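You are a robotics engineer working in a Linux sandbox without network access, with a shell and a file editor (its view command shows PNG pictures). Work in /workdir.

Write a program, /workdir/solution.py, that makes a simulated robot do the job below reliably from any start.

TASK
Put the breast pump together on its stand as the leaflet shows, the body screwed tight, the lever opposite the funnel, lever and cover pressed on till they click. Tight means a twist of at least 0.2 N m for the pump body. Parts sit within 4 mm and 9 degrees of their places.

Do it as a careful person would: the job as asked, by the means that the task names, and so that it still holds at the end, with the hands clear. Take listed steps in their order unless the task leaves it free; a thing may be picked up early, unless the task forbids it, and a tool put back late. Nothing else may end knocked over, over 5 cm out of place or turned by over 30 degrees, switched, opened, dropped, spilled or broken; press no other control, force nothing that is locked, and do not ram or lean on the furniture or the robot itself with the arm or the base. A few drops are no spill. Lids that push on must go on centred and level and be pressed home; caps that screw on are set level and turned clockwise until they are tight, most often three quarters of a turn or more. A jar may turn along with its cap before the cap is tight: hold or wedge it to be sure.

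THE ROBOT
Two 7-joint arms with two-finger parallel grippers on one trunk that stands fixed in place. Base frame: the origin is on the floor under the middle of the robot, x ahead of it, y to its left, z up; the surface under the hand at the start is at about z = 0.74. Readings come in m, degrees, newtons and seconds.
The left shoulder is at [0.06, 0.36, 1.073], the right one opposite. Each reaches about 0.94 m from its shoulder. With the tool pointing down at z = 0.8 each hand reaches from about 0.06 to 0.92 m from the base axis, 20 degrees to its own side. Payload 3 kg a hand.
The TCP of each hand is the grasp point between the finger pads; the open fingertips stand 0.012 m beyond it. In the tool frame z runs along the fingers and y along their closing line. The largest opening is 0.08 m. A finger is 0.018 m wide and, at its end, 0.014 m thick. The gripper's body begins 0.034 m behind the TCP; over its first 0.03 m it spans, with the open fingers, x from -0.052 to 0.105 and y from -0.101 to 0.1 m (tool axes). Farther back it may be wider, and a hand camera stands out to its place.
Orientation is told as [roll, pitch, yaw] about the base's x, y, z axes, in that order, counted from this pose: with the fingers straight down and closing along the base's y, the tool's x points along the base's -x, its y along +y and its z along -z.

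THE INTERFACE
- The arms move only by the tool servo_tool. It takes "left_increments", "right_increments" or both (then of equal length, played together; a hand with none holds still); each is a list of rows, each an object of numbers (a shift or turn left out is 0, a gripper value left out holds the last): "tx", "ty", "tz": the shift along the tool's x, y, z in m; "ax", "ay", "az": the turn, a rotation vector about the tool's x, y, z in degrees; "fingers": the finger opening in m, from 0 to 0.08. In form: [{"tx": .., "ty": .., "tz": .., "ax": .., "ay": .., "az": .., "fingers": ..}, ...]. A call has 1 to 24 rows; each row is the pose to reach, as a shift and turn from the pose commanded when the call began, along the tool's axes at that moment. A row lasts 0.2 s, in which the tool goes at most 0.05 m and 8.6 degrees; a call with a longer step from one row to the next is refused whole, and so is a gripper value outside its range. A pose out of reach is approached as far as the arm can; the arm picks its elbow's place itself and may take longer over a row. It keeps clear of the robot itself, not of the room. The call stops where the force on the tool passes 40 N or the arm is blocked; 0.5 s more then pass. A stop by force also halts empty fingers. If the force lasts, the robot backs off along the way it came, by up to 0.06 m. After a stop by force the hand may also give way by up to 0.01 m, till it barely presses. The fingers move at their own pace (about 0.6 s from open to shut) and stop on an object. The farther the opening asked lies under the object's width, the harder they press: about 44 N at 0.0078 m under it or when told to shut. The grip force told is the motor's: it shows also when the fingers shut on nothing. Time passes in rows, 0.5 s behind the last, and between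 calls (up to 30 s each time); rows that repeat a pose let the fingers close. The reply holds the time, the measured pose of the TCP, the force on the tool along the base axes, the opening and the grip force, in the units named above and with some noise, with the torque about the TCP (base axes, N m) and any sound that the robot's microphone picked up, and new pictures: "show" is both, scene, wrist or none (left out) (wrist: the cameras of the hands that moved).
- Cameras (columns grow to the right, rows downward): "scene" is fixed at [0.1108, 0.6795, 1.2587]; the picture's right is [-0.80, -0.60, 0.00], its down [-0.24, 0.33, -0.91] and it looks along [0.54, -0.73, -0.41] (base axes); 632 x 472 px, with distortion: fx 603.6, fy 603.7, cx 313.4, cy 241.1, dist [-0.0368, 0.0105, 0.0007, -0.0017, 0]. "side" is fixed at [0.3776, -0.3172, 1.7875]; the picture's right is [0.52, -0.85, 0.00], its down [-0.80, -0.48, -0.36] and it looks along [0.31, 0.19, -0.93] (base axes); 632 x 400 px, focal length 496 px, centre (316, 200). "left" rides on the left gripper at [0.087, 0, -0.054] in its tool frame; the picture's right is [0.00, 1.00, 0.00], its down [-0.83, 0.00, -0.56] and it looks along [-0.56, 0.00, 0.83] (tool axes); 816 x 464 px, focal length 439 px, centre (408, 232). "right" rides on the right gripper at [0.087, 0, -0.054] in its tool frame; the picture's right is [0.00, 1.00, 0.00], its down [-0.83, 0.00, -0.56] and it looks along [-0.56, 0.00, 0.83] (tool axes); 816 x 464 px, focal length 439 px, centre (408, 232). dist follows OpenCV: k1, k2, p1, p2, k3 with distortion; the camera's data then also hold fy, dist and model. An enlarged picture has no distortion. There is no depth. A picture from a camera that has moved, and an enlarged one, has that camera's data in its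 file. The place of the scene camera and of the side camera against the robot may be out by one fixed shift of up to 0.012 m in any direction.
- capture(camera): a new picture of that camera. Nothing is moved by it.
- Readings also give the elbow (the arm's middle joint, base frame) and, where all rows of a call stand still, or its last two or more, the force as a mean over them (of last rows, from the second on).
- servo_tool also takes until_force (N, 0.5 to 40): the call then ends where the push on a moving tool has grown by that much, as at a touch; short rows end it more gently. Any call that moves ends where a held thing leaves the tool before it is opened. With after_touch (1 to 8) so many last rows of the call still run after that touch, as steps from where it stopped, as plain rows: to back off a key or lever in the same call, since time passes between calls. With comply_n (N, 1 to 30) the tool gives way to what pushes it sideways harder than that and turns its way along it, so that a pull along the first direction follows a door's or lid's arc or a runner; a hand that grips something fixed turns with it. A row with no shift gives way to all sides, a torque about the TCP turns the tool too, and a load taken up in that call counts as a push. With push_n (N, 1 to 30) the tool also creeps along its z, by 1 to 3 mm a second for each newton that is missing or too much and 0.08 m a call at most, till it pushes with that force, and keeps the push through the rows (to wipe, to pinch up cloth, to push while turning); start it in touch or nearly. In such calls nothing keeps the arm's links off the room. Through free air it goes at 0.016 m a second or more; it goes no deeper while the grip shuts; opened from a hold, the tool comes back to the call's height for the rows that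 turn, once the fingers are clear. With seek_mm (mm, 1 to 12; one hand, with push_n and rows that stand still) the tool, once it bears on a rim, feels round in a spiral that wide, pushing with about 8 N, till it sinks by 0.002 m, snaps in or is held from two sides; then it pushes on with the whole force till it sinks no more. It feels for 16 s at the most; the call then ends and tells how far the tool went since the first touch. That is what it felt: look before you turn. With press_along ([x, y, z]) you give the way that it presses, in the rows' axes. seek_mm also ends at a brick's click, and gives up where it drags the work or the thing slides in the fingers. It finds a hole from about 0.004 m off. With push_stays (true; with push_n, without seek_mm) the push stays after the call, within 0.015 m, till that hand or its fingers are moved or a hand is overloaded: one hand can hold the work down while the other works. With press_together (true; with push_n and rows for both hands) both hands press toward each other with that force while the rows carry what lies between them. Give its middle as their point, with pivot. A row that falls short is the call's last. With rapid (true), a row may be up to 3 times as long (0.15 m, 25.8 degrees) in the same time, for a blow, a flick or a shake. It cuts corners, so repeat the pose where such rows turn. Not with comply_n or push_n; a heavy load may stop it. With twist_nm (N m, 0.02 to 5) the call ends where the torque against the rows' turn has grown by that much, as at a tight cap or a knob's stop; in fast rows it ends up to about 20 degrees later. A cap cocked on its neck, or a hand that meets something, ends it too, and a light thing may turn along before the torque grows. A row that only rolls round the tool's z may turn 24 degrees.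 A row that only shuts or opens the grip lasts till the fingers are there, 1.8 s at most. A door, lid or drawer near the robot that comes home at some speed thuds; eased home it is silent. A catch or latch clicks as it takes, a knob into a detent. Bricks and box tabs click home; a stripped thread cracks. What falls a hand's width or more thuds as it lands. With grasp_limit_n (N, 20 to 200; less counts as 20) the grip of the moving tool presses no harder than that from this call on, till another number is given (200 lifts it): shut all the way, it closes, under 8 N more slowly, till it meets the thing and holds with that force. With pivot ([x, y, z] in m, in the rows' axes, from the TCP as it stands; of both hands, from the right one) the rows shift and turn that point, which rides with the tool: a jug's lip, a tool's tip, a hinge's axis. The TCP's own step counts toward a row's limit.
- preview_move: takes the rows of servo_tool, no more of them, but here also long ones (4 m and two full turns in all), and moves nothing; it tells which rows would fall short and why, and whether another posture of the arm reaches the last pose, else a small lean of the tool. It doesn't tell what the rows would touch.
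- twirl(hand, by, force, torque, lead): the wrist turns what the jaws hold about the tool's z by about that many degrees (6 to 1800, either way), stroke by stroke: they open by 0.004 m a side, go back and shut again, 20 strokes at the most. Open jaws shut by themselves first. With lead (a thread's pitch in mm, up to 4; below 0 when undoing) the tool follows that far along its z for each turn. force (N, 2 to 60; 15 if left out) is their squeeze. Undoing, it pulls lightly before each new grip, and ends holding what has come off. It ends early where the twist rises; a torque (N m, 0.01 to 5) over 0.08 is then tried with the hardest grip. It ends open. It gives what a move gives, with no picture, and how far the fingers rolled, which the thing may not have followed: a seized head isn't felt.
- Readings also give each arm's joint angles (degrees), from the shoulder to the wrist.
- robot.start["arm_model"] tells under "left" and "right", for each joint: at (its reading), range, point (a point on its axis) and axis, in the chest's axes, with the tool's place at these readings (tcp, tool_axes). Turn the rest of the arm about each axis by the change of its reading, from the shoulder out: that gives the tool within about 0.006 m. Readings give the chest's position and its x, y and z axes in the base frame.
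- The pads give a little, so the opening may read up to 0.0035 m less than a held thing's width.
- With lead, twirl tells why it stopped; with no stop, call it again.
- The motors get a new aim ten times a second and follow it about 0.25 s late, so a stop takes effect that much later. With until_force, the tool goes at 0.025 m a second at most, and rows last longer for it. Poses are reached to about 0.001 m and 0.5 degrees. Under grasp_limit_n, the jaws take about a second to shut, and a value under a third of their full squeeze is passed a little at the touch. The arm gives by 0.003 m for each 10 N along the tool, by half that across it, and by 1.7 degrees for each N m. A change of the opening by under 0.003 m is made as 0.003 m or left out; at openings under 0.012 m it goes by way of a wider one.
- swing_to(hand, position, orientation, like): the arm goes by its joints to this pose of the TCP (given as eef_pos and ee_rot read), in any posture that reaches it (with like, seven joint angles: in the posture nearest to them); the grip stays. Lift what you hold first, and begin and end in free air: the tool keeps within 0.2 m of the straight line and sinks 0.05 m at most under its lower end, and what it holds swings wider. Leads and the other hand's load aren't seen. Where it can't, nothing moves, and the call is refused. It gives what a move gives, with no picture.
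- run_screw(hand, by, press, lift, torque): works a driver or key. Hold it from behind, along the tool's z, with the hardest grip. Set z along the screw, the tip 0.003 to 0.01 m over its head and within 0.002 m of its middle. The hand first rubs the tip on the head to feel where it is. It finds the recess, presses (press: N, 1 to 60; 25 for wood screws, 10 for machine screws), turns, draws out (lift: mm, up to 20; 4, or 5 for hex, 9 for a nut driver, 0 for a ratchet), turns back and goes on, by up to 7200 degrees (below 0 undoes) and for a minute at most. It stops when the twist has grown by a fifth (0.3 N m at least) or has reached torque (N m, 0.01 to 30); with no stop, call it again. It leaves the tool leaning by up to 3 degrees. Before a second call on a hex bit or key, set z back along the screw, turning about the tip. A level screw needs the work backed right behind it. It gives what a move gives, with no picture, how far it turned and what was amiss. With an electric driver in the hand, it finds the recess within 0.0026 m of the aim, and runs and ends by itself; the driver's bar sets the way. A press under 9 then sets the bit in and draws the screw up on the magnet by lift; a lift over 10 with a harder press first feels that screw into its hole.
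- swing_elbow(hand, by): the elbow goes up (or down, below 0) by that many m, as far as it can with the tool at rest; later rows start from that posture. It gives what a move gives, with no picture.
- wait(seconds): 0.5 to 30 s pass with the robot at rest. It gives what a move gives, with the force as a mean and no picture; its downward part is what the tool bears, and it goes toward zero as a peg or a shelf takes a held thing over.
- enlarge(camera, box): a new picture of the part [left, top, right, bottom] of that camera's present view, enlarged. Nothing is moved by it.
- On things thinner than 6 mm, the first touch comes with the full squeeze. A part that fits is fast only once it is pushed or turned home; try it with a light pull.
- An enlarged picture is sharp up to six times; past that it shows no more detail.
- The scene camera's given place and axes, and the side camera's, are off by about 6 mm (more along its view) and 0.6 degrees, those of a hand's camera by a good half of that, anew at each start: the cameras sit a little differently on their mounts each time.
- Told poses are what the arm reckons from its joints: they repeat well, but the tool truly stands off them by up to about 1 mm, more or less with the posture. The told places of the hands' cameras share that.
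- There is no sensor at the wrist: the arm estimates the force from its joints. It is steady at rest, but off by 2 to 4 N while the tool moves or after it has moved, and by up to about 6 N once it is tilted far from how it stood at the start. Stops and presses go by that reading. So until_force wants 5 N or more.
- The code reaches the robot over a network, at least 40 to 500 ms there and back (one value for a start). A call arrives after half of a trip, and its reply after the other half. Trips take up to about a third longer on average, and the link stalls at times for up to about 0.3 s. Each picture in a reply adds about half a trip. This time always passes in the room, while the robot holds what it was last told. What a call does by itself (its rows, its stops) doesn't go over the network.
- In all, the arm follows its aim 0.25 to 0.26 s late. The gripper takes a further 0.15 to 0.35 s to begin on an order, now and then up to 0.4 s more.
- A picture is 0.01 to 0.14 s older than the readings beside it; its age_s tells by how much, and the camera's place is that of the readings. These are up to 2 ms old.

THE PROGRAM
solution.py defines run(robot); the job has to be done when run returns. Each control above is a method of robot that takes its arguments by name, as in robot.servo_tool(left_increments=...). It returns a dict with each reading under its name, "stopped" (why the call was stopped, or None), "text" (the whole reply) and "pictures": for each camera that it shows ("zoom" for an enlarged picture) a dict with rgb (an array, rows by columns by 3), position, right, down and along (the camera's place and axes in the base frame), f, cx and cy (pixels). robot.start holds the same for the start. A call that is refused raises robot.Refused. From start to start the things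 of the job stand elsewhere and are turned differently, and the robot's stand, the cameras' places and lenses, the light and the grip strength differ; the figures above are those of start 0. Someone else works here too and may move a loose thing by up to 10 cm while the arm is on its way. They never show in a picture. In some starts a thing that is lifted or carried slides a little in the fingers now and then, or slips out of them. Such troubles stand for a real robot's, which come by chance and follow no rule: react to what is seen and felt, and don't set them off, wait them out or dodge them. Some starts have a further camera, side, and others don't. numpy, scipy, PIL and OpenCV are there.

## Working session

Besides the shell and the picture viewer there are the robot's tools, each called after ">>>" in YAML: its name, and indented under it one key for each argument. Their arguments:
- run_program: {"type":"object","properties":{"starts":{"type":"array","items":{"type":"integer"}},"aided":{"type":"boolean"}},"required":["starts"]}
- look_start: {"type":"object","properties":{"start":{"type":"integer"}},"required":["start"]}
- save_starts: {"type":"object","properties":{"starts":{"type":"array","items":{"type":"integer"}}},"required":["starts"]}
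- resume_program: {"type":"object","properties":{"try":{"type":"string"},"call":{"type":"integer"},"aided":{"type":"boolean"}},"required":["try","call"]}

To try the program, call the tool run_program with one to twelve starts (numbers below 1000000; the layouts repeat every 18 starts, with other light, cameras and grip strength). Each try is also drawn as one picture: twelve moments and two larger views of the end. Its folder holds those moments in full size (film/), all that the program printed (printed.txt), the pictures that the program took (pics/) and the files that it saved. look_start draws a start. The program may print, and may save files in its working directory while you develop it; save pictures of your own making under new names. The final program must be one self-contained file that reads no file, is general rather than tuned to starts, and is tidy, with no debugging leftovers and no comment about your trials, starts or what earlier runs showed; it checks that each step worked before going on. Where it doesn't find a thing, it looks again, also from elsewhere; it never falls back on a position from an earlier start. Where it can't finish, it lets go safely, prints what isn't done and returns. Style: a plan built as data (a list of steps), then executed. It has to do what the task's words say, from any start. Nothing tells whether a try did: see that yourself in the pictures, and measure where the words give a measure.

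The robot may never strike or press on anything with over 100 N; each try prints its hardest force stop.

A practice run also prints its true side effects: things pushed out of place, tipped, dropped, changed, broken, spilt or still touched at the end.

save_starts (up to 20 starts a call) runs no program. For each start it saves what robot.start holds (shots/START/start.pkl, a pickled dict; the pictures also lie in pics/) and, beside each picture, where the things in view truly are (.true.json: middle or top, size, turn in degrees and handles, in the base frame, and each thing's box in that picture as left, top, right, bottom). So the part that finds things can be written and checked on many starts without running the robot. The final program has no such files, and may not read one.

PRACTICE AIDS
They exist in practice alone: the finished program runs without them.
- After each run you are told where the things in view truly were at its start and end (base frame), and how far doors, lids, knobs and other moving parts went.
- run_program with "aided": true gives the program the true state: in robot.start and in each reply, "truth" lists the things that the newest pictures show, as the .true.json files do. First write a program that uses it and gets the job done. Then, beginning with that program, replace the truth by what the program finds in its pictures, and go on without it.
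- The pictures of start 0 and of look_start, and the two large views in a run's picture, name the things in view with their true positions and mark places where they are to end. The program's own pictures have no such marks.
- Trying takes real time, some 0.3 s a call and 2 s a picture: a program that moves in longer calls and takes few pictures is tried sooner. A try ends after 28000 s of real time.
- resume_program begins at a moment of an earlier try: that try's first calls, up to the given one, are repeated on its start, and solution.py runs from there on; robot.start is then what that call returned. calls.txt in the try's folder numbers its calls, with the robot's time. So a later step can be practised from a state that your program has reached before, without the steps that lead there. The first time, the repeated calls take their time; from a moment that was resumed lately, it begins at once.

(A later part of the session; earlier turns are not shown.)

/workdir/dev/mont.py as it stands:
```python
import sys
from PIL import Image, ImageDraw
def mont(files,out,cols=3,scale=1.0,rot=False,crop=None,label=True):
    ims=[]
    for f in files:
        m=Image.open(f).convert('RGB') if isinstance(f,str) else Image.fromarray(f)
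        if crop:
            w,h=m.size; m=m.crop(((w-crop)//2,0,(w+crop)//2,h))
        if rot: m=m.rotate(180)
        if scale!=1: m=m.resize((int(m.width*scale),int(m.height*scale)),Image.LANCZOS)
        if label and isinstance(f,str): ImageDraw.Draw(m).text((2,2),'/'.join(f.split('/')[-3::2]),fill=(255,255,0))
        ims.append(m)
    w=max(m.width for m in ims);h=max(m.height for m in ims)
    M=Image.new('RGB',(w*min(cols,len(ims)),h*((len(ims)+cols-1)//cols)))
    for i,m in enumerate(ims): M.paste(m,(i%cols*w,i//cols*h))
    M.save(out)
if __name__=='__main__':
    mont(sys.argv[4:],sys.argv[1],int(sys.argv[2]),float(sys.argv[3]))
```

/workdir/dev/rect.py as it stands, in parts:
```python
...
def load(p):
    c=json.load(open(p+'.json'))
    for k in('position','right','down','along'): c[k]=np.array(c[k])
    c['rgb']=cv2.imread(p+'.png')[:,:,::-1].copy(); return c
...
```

>>> run_program:
  starts: [0,1,3,5,6,9,11,13,17]
  aided: true

```text
start 0: the program ran to its end; ended at 11 s after 7 calls; force stops 0; side effects: none; picture: runs/008_start0/film.png
truly, at the start (base frame, m): pump stand middle [0.569, -0.15, 0.763], turned 167.0 degrees; collecting bottle middle [0.724, 0.051, 0.787], turned 54.0 degrees; pump valve middle [0.85, -0.231, 0.752], turned 178.0 degrees; pump diaphragm middle [0.608, -0.032, 0.752], turned 180.0 degrees; pump stem middle [0.672, -0.267, 0.763], turned -177.0 degrees; pump funnel middle [0.781, 0.315, 0.769], turned -69.0 degrees; funnel cushion middle [0.728, 0.203, 0.762], turned 60.0 degrees; pump body middle [0.748, -0.177, 0.76], turned -119.0 degrees; pump lever middle [0.849, -0.37, 0.761], turned -96.0 degrees; funnel cover middle [0.508, 0.128, 0.752], turned -120.0 degrees; funnel block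 middle [0.61, 0.175, 0.751], turned -90.0 degrees; lever post middle [0.69, -0.37, 0.787], turned -90.0 degrees; leaflet middle [0.962, 0.033, 0.873], turned -90.0 degrees
truly, at the end (base frame, m): pump stand middle [0.569, -0.15, 0.763], turned 167.0 degrees; collecting bottle middle [0.724, 0.051, 0.787], turned 54.0 degrees; pump valve middle [0.85, -0.231, 0.752], turned 178.0 degrees; pump diaphragm middle [0.608, -0.032, 0.752], turned 180.0 degrees; pump stem middle [0.672, -0.267, 0.763], turned -177.0 degrees; pump funnel middle [0.781, 0.315, 0.769], turned -69.0 degrees; funnel cushion middle [0.728, 0.203, 0.762], turned 60.0 degrees; pump body middle [0.748, -0.177, 0.76], turned -119.0 degrees; pump lever middle [0.849, -0.37, 0.761], turned -96.0 degrees; funnel cover middle [0.508, 0.128, 0.752], turned -120.0 degrees
1798964584.3873267 8.787317991256714 0.14607882499694824 2

start 1: the program ran to its end; ended at 14 s after 5 calls; force stops 0; side effects: none; picture: runs/008_start1/film.png
truly, at the start (base frame, m): pump stand middle [0.657, 0.159, 0.763], turned -88.0 degrees; collecting bottle middle [0.507, 0.123, 0.787], turned -21.0 degrees; pump valve middle [0.807, 0.15, 0.752], turned 40.0 degrees; pump diaphragm middle [0.655, 0.036, 0.752], turned -60.0 degrees; pump stem middle [0.555, 0.003, 0.763], turned 177.0 degrees; pump funnel middle [0.529, 0.221, 0.769], turned -48.0 degrees; funnel cushion middle [0.419, 0.23, 0.762], turned 173.0 degrees; pump body middle [0.782, -0.023, 0.76], turned -94.0 degrees; pump lever middle [0.711, -0.214, 0.764], turned 139.0 degrees; funnel cover middle [0.75, 0.463, 0.752], turned 76.0 degrees; lever post middle [0.646, -0.173, 0.787], turned -52.0 degrees; funnel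 block middle [0.61, 0.375, 0.751], turned -90.0 degrees
truly, at the end (base frame, m): pump stand middle [0.657, 0.159, 0.763], turned -88.0 degrees; collecting bottle middle [0.507, 0.123, 0.787], turned -21.0 degrees; pump valve middle [0.807, 0.15, 0.752], turned 40.0 degrees; pump diaphragm middle [0.655, 0.036, 0.752], turned -60.0 degrees; pump stem middle [0.555, 0.003, 0.763], turned 177.0 degrees; pump funnel middle [0.529, 0.221, 0.769], turned -48.0 degrees; funnel cushion middle [0.419, 0.23, 0.762], turned 173.0 degrees; pump body middle [0.782, -0.023, 0.76], turned -94.0 degrees; pump lever middle [0.711, -0.214, 0.764], turned 139.0 degrees; funnel cover middle [0.75, 0.463, 0.752], turned 76.0 degrees; funnel block middle [0.61, 0.375, 0.751], turned -90.0 degrees
1798964585.201812 8.903692960739136 0.11766171455383301 2

start 3: the program ran to its end; ended at 11 s after 7 calls; force stops 0; side effects: none; picture: runs/008_start3/film.png
truly, at the start (base frame, m): pump stand middle [0.714, 0.13, 0.763], turned 4.0 degrees; collecting bottle middle [0.75, -0.027, 0.787], turned 36.0 degrees; pump valve middle [0.548, 0.036, 0.752], turned 42.0 degrees; pump diaphragm middle [0.845, 0.08, 0.752], turned -118.0 degrees; pump stem middle [0.832, -0.061, 0.763], turned 165.0 degrees; pump funnel middle [0.581, 0.276, 0.769], turned 79.0 degrees; funnel cushion middle [0.555, 0.159, 0.762], turned -86.0 degrees; pump body middle [0.784, 0.286, 0.76], turned 146.0 degrees; pump lever middle [0.759, -0.154, 0.761], turned 80.0 degrees; funnel cover middle [0.815, 0.458, 0.752], turned -52.0 degrees; funnel block middle [0.66, 0.325, 0.751], turned -90.0 degrees; lever post middle [0.747, -0.243, 0.787], turned -85.0 degrees
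truly, at the end (base frame, m): pump stand middle [0.714, 0.13, 0.763], turned 4.0 degrees; collecting bottle middle [0.75, -0.027, 0.787], turned 36.0 degrees; pump valve middle [0.548, 0.036, 0.752], turned 42.0 degrees; pump diaphragm middle [0.845, 0.08, 0.752], turned -118.0 degrees; pump stem middle [0.832, -0.061, 0.763], turned 165.0 degrees; pump funnel middle [0.581, 0.276, 0.769], turned 79.0 degrees; funnel cushion middle [0.555, 0.159, 0.762], turned -86.0 degrees; pump body middle [0.784, 0.286, 0.76], turned 146.0 degrees; pump lever middle [0.759, -0.154, 0.761], turned 80.0 degrees; funnel cover middle [0.815, 0.458, 0.752], turned -52.0 degrees
1798964573.6053464 9.329915046691895 0.12605977058410645 2

start 5: the program ran to its end; ended at 11 s after 5 calls; force stops 0; side effects: none; picture: runs/008_start5/film.png
truly, at the start (base frame, m): pump stand middle [0.651, 0.118, 0.763], turned -178.0 degrees; collecting bottle middle [0.637, -0.084, 0.787], turned 168.0 degrees; pump valve middle [0.547, -0.072, 0.752], turned 38.0 degrees; pump diaphragm middle [0.768, 0.046, 0.752], turned 73.0 degrees; pump stem middle [0.516, -0.207, 0.763], turned 116.0 degrees; pump funnel middle [0.488, 0.334, 0.769], turned 124.0 degrees; funnel cushion middle [0.768, 0.123, 0.762], turned -79.0 degrees; pump body middle [0.522, 0.122, 0.76], turned 119.0 degrees; pump lever middle [0.809, -0.235, 0.761], turned -42.0 degrees; funnel cover middle [0.667, 0.482, 0.752], turned 62.0 degrees; lever post middle [0.69, -0.22, 0.787], turned -90.0 degrees; funnel block middle [0.61, 0.325, 0.751], turned -90.0 degrees; leaflet middle [0.94, 0.108, 0.873], turned -84.0 degrees
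truly, at the end (base frame, m): pump stand middle [0.651, 0.118, 0.763], turned -178.0 degrees; collecting bottle middle [0.637, -0.084, 0.787], turned 168.0 degrees; pump valve middle [0.547, -0.072, 0.752], turned 38.0 degrees; pump diaphragm middle [0.768, 0.046, 0.752], turned 73.0 degrees; pump stem middle [0.516, -0.207, 0.763], turned 116.0 degrees; pump funnel middle [0.488, 0.334, 0.769], turned 124.0 degrees; funnel cushion middle [0.768, 0.123, 0.762], turned -79.0 degrees; pump body middle [0.522, 0.122, 0.76], turned 119.0 degrees; pump lever middle [0.809, -0.235, 0.761], turned -42.0 degrees; funnel cover middle [0.667, 0.482, 0.752], turned 62.0 degrees
1798964584.288028 8.251888751983643 0.20531511306762695 2

start 6: the program ran to its end; ended at 11 s after 5 calls; force stops 0; side effects: none; picture: runs/008_start6/film.png
truly, at the start (base frame, m): pump stand middle [0.729, 0.176, 0.763], turned 59.0 degrees; collecting bottle middle [0.546, 0.054, 0.787], turned -53.0 degrees; pump valve middle [0.552, 0.175, 0.752], turned 171.0 degrees; pump diaphragm middle [0.666, 0.055, 0.752], turned 10.0 degrees; pump stem middle [0.771, 0.004, 0.763], turned -156.0 degrees; pump funnel middle [0.653, 0.539, 0.769], turned 141.0 degrees; funnel cushion middle [0.547, 0.243, 0.762], turned -174.0 degrees; pump body middle [0.709, 0.32, 0.78], turned -76.0 degrees; pump lever middle [0.723, -0.178, 0.76], turned 54.0 degrees; funnel cover middle [0.711, 0.433, 0.752], turned -4.0 degrees; lever post middle [0.67, -0.232, 0.787], turned -63.0 degrees; funnel block middle [0.61, 0.375, 0.751], turned -90.0 degrees
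truly, at the end (base frame, m): pump stand middle [0.729, 0.176, 0.763], turned 59.0 degrees; collecting bottle middle [0.546, 0.054, 0.787], turned -53.0 degrees; pump valve middle [0.552, 0.175, 0.752], turned 171.0 degrees; pump diaphragm middle [0.666, 0.055, 0.752], turned 10.0 degrees; pump stem middle [0.771, 0.004, 0.763], turned -156.0 degrees; pump funnel middle [0.653, 0.539, 0.769], turned 141.0 degrees; funnel cushion middle [0.547, 0.243, 0.762], turned -174.0 degrees; pump body middle [0.709, 0.32, 0.78], turned -76.0 degrees; pump lever middle [0.723, -0.178, 0.76], turned 54.0 degrees; funnel cover middle [0.711, 0.433, 0.752], turned -4.0 degrees; funnel block middle [0.61, 0.375, 0.751], turned -90.0 degrees
1798964593.7290606 8.497877359390259 0.20944833755493164 2

start 9: the program ran to its end; ended at 11 s after 5 calls; force stops 0; side effects: none; picture: runs/008_start9/film.png
truly, at the start (base frame, m): pump stand middle [0.732, -0.067, 0.763], turned 179.0 degrees; collecting bottle middle [0.884, -0.283, 0.787], turned -29.0 degrees; pump valve middle [0.668, 0.1, 0.752], turned 164.0 degrees; pump diaphragm middle [0.585, 0.185, 0.752], turned -40.0 degrees; pump stem middle [0.608, 0.024, 0.763], turned -20.0 degrees; pump funnel middle [0.791, 0.318, 0.769], turned 30.0 degrees; funnel cushion middle [0.478, 0.167, 0.762], turned 96.0 degrees; pump body middle [0.938, 0.34, 0.76], turned 163.0 degrees; pump lever middle [0.588, -0.198, 0.761], turned 110.0 degrees; funnel cover middle [0.745, 0.159, 0.752], turned 175.0 degrees; funnel block middle [0.66, 0.325, 0.751], turned -90.0 degrees; lever post middle [0.74, -0.22, 0.787], turned -90.0 degrees
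truly, at the end (base frame, m): pump stand middle [0.732, -0.067, 0.763], turned 179.0 degrees; collecting bottle middle [0.884, -0.283, 0.787], turned -29.0 degrees; pump valve middle [0.668, 0.1, 0.752], turned 164.0 degrees; pump diaphragm middle [0.585, 0.185, 0.752], turned -40.0 degrees; pump stem middle [0.608, 0.024, 0.763], turned -20.0 degrees; pump funnel middle [0.791, 0.318, 0.769], turned 30.0 degrees; funnel cushion middle [0.478, 0.167, 0.762], turned 96.0 degrees; pump body middle [0.938, 0.34, 0.76], turned 163.0 degrees; pump lever middle [0.588, -0.198, 0.761], turned 110.0 degrees; funnel cover middle [0.745, 0.159, 0.752], turned 175.0 degrees
1798964573.823711 8.665007591247559 0.23927950859069824 2

start 11: the program ran to its end; ended at 12 s after 5 calls; force stops 0; side effects: none; picture: runs/008_start11/film.png
truly, at the start (base frame, m): pump stand middle [0.738, 0.095, 0.763], turned 86.0 degrees; collecting bottle middle [0.733, -0.019, 0.787], turned 59.0 degrees; pump valve middle [0.571, 0.258, 0.752], turned -47.0 degrees; pump diaphragm middle [0.465, -0.04, 0.752], turned -20.0 degrees; pump stem middle [0.664, -0.253, 0.763], turned -74.0 degrees; pump funnel middle [0.751, 0.252, 0.769], turned -34.0 degrees; funnel cushion middle [0.565, -0.048, 0.762], turned 46.0 degrees; pump body middle [0.899, 0.395, 0.76], turned 115.0 degrees; pump lever middle [0.853, -0.254, 0.761], turned -42.0 degrees; funnel cover middle [0.707, 0.496, 0.752], turned 141.0 degrees; lever post middle [0.74, -0.22, 0.787], turned -90.0 degrees; funnel block middle [0.66, 0.325, 0.751], turned -90.0 degrees
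truly, at the end (base frame, m): pump stand middle [0.738, 0.095, 0.763], turned 86.0 degrees; collecting bottle middle [0.733, -0.019, 0.787], turned 59.0 degrees; pump valve middle [0.571, 0.258, 0.752], turned -47.0 degrees; pump diaphragm middle [0.465, -0.04, 0.752], turned -20.0 degrees; pump stem middle [0.664, -0.253, 0.763], turned -74.0 degrees; pump funnel middle [0.751, 0.252, 0.769], turned -34.0 degrees; funnel cushion middle [0.565, -0.048, 0.762], turned 46.0 degrees; pump body middle [0.899, 0.395, 0.76], turned 115.0 degrees; pump lever middle [0.853, -0.254, 0.761], turned -42.0 degrees; funnel cover middle [0.707, 0.496, 0.752], turned 141.0 degrees
1798964585.2105763 7.874197959899902 0.14056921005249023 2

start 13: the program ran to its end; ended at 10 s after 5 calls; force stops 0; side effects: none; picture: runs/008_start13/film.png
truly, at the start (base frame, m): pump stand middle [0.673, 0.064, 0.763], turned -180.0 degrees; collecting bottle middle [0.544, -0.076, 0.787], turned 177.0 degrees; pump valve middle [0.636, 0.248, 0.752], turned 60.0 degrees; pump diaphragm middle [0.585, 0.182, 0.752], turned -89.0 degrees; pump stem middle [0.525, 0.081, 0.763], turned 100.0 degrees; pump funnel middle [0.816, 0.578, 0.769], turned 112.0 degrees; funnel cushion middle [0.439, 0.194, 0.762], turned 49.0 degrees; pump body middle [0.748, 0.273, 0.76], turned -11.0 degrees; pump lever middle [0.713, -0.171, 0.76], turned 4.0 degrees; funnel cover middle [0.759, 0.474, 0.752], turned -120.0 degrees; lever post middle [0.69, -0.07, 0.787], turned -90.0 degrees; funnel block middle [0.61, 0.475, 0.751], turned -90.0 degrees
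truly, at the end (base frame, m): pump stand middle [0.673, 0.064, 0.763], turned -180.0 degrees; collecting bottle middle [0.544, -0.076, 0.787], turned 177.0 degrees; pump valve middle [0.636, 0.248, 0.752], turned 60.0 degrees; pump diaphragm middle [0.585, 0.182, 0.752], turned -89.0 degrees; pump stem middle [0.525, 0.081, 0.763], turned 100.0 degrees; pump funnel middle [0.816, 0.578, 0.769], turned 112.0 degrees; funnel cushion middle [0.439, 0.194, 0.762], turned 49.0 degrees; pump body middle [0.748, 0.273, 0.76], turned -11.0 degrees; pump lever middle [0.713, -0.171, 0.76], turned 4.0 degrees; funnel cover middle [0.759, 0.474, 0.752], turned -120.0 degrees; funnel block middle [0.61, 0.475, 0.751], turned -90.0 degrees
1798964573.0858507 7.30644154548645 0.22106194496154785 2

start 17: the program ran to its end; ended at 11 s after 5 calls; force stops 0; side effects: none; picture: runs/008_start17/film.png
truly, at the start (base frame, m): pump stand middle [0.629, 0.116, 0.763], turned 104.0 degrees; collecting bottle middle [0.64, -0.012, 0.787], turned 143.0 degrees; pump valve middle [0.506, 0.024, 0.752], turned 88.0 degrees; pump diaphragm middle [0.766, 0.0, 0.752], turned -116.0 degrees; pump stem middle [0.614, -0.104, 0.763], turned -114.0 degrees; pump funnel middle [0.512, 0.413, 0.769], turned -135.0 degrees; funnel cushion middle [0.625, 0.231, 0.762], turned 11.0 degrees; pump body middle [0.777, 0.271, 0.76], turned -41.0 degrees; pump lever middle [0.804, -0.127, 0.761], turned -95.0 degrees; funnel cover middle [0.783, 0.432, 0.752], turned -159.0 degrees; lever post middle [0.69, -0.17, 0.787], turned -90.0 degrees; funnel block middle [0.61, 0.375, 0.751], turned -90.0 degrees
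truly, at the end (base frame, m): pump stand middle [0.629, 0.116, 0.763], turned 104.0 degrees; collecting bottle middle [0.64, -0.012, 0.787], turned 143.0 degrees; pump valve middle [0.506, 0.024, 0.752], turned 88.0 degrees; pump diaphragm middle [0.766, 0.0, 0.752], turned -116.0 degrees; pump stem middle [0.614, -0.104, 0.763], turned -114.0 degrees; pump funnel middle [0.512, 0.413, 0.769], turned -135.0 degrees; funnel cushion middle [0.625, 0.231, 0.762], turned 11.0 degrees; pump body middle [0.777, 0.271, 0.76], turned -41.0 degrees; pump lever middle [0.804, -0.127, 0.761], turned -95.0 degrees; funnel cover middle [0.783, 0.432, 0.752], turned -159.0 degrees; funnel block middle [0.61, 0.375, 0.751], turned -90.0 degrees
1798964573.7117376 8.803108930587769 0.22504878044128418 2
```

```bash
cd /workdir; ls runs/008_start0; python3 dev/mont.py tmp/a.png 3 .75 runs/008_start9/pics/00[123]_left.png runs/008_start9/pics/00[23]_right.png runs/008_start6/pics/00[13]_left.png runs/008_start0/pics/003_left.png runs/008_start17/pics/003_left.png runs/008_start0/pics/*_zoom.png runs/008_start3/pics/006_zoom.png
```

```text
calls.txt
film
film.png
pics
printed.txt
solution.py
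survey.pklTraceback (most recent call last):
  File "/workdir/dev/mont.py", line 18, in <module>
    mont(sys.argv[4:],sys.argv[1],int(sys.argv[2]),float(sys.argv[3]))
    ~~~~^^^^^^^^^^^^^^^^^^^^^^^^^^^^^^^^^^^^^^^^^^^^^^^^^^^^^^^^^^^^^^
  File "/workdir/dev/mont.py", line 6, in mont
    m=Image.open(f).convert('RGB') if isinstance(f,str) else Image.fromarray(f)
      ~~~~~~~~~~^^^
    fp = builtins.open(filename, "rb")
FileNotFoundError: [Errno 2] No such file or directory: 'runs/008_start0/pics/003_left.png'
```

View /workdir/tmp/a.png

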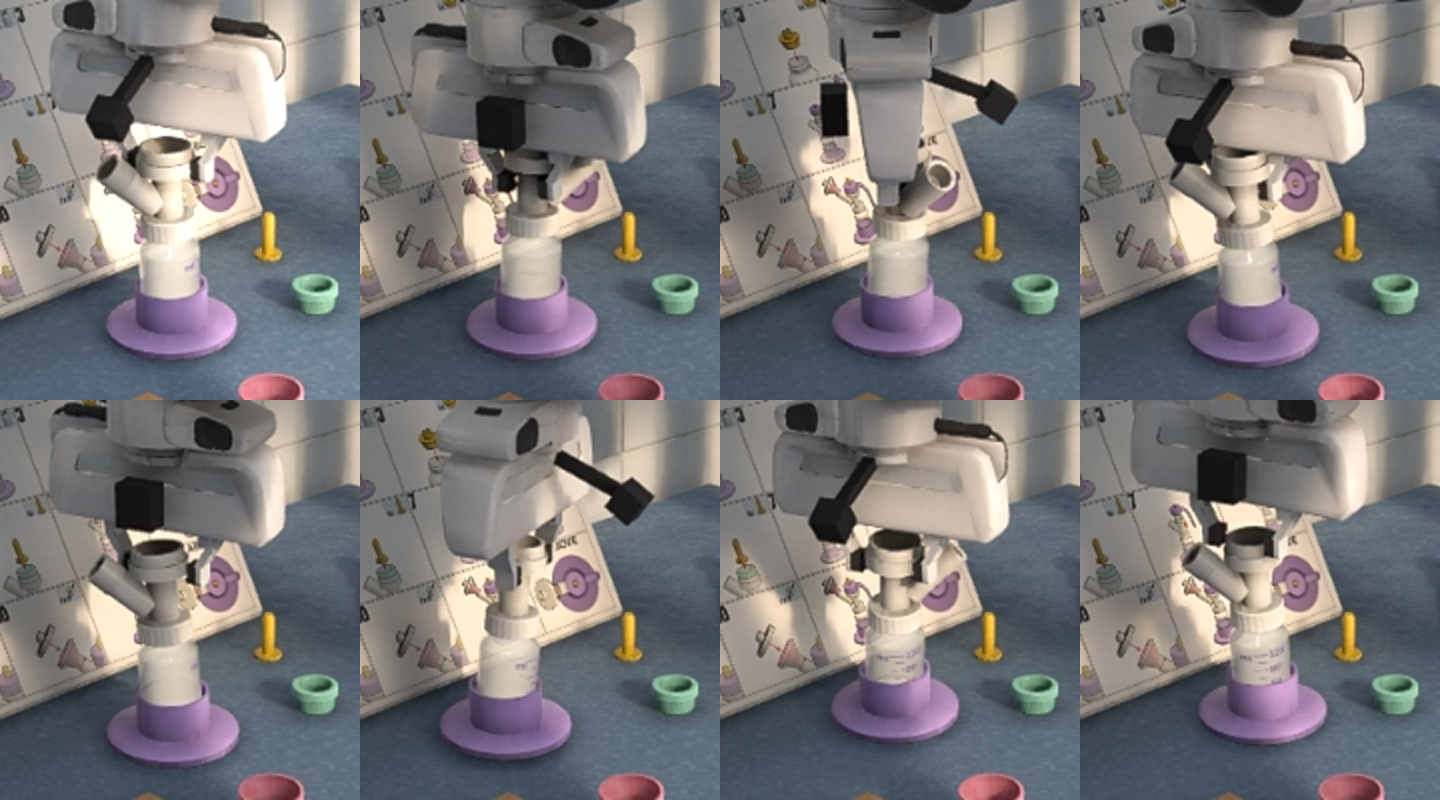

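```bash
cd /workdir; ls runs/008_start0/pics | tr '\n' ' '; df -h . | tail -1; python3 - <<'E'
import sys,pickle;sys.path.insert(0,'dev')
from mont import mont
L=lambda s:pickle.load(open(f'runs/008_start{s}/survey.pkl','rb'))
g=lambda s,i,c:L(s)[i]['pictures'][c]['rgb']
mont([g(9,1,'left'),g(9,2,'left'),g(9,3,'left'),g(6,3,'right'),g(6,4,'left'),g(0,3,'left'),'runs/008_start0/pics/006_zoom.png','runs/008_start0/pics/007_zoom.png',g(17,3,'left')],'tmp/a.png',3,.75)
E
```

```text
000_left.json 000_left.png 000_right.json 000_right.png 000_scene.json 000_scene.png 000_side.json 000_side.png 001_left.json 001_left.png 001_right.json 001_right.png 002_left.json 002_left.png 002_right.json 002_right.png 004_left.json 004_left.png 004_right.json 004_right.png 005_left.json 005_left.png 005_right.json 005_right.png 007_scene.json 007_scene.png 008_zoom.json 008_zoom.png 009_zoom.json 009_zoom.png /dev/vda        252G  1.8G   80G   3% /Traceback (most recent call last):
  File "<stdin>", line 5, in <module>
  File "/workdir/dev/mont.py", line 6, in mont
    m=Image.open(f).convert('RGB') if isinstance(f,str) else Image.fromarray(f)
      ~~~~~~~~~~^^^
    fp = builtins.open(filename, "rb")
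FileNotFoundError: [Errno 2] No such file or directory: 'runs/008_start0/pics/006_zoom.png'
```

View /workdir/tmp/a.png

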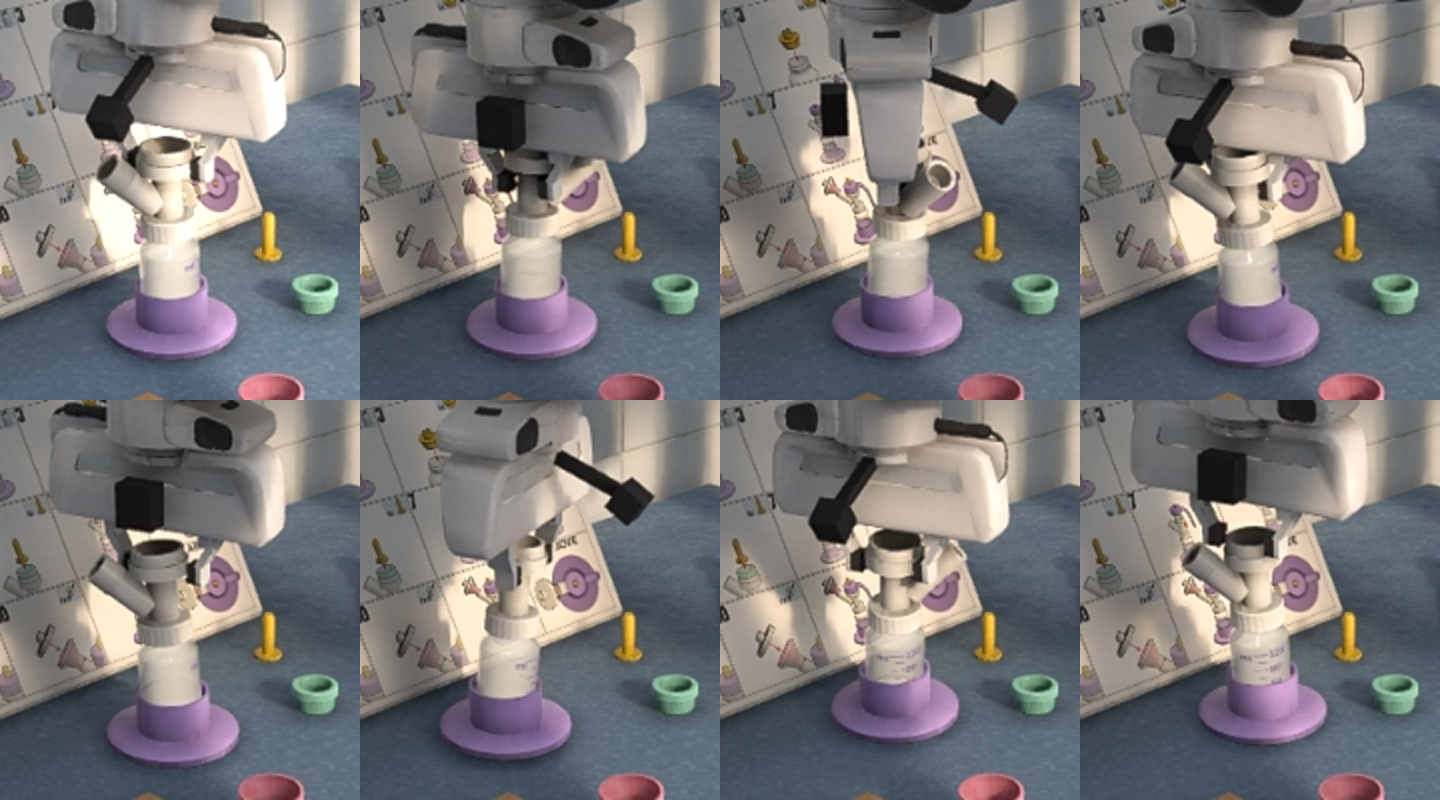

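```bash
cd /workdir; rm tmp/a.png; python3 - <<'E'
import sys,pickle;sys.path.insert(0,'dev')
from mont import mont
L=lambda s:pickle.load(open(f'runs/008_start{s}/survey.pkl','rb'))
g=lambda s,i,c:L(s)[i]['pictures'][c]['rgb']
mont([g(9,1,'left'),g(9,2,'left'),g(9,3,'left'),g(6,3,'right'),g(6,4,'left'),g(0,3,'left'),'runs/008_start0/pics/008_zoom.png','runs/008_start0/pics/009_zoom.png',g(17,3,'left')],'tmp/a.png',3,.75)
E
```

```text
(no output)
```

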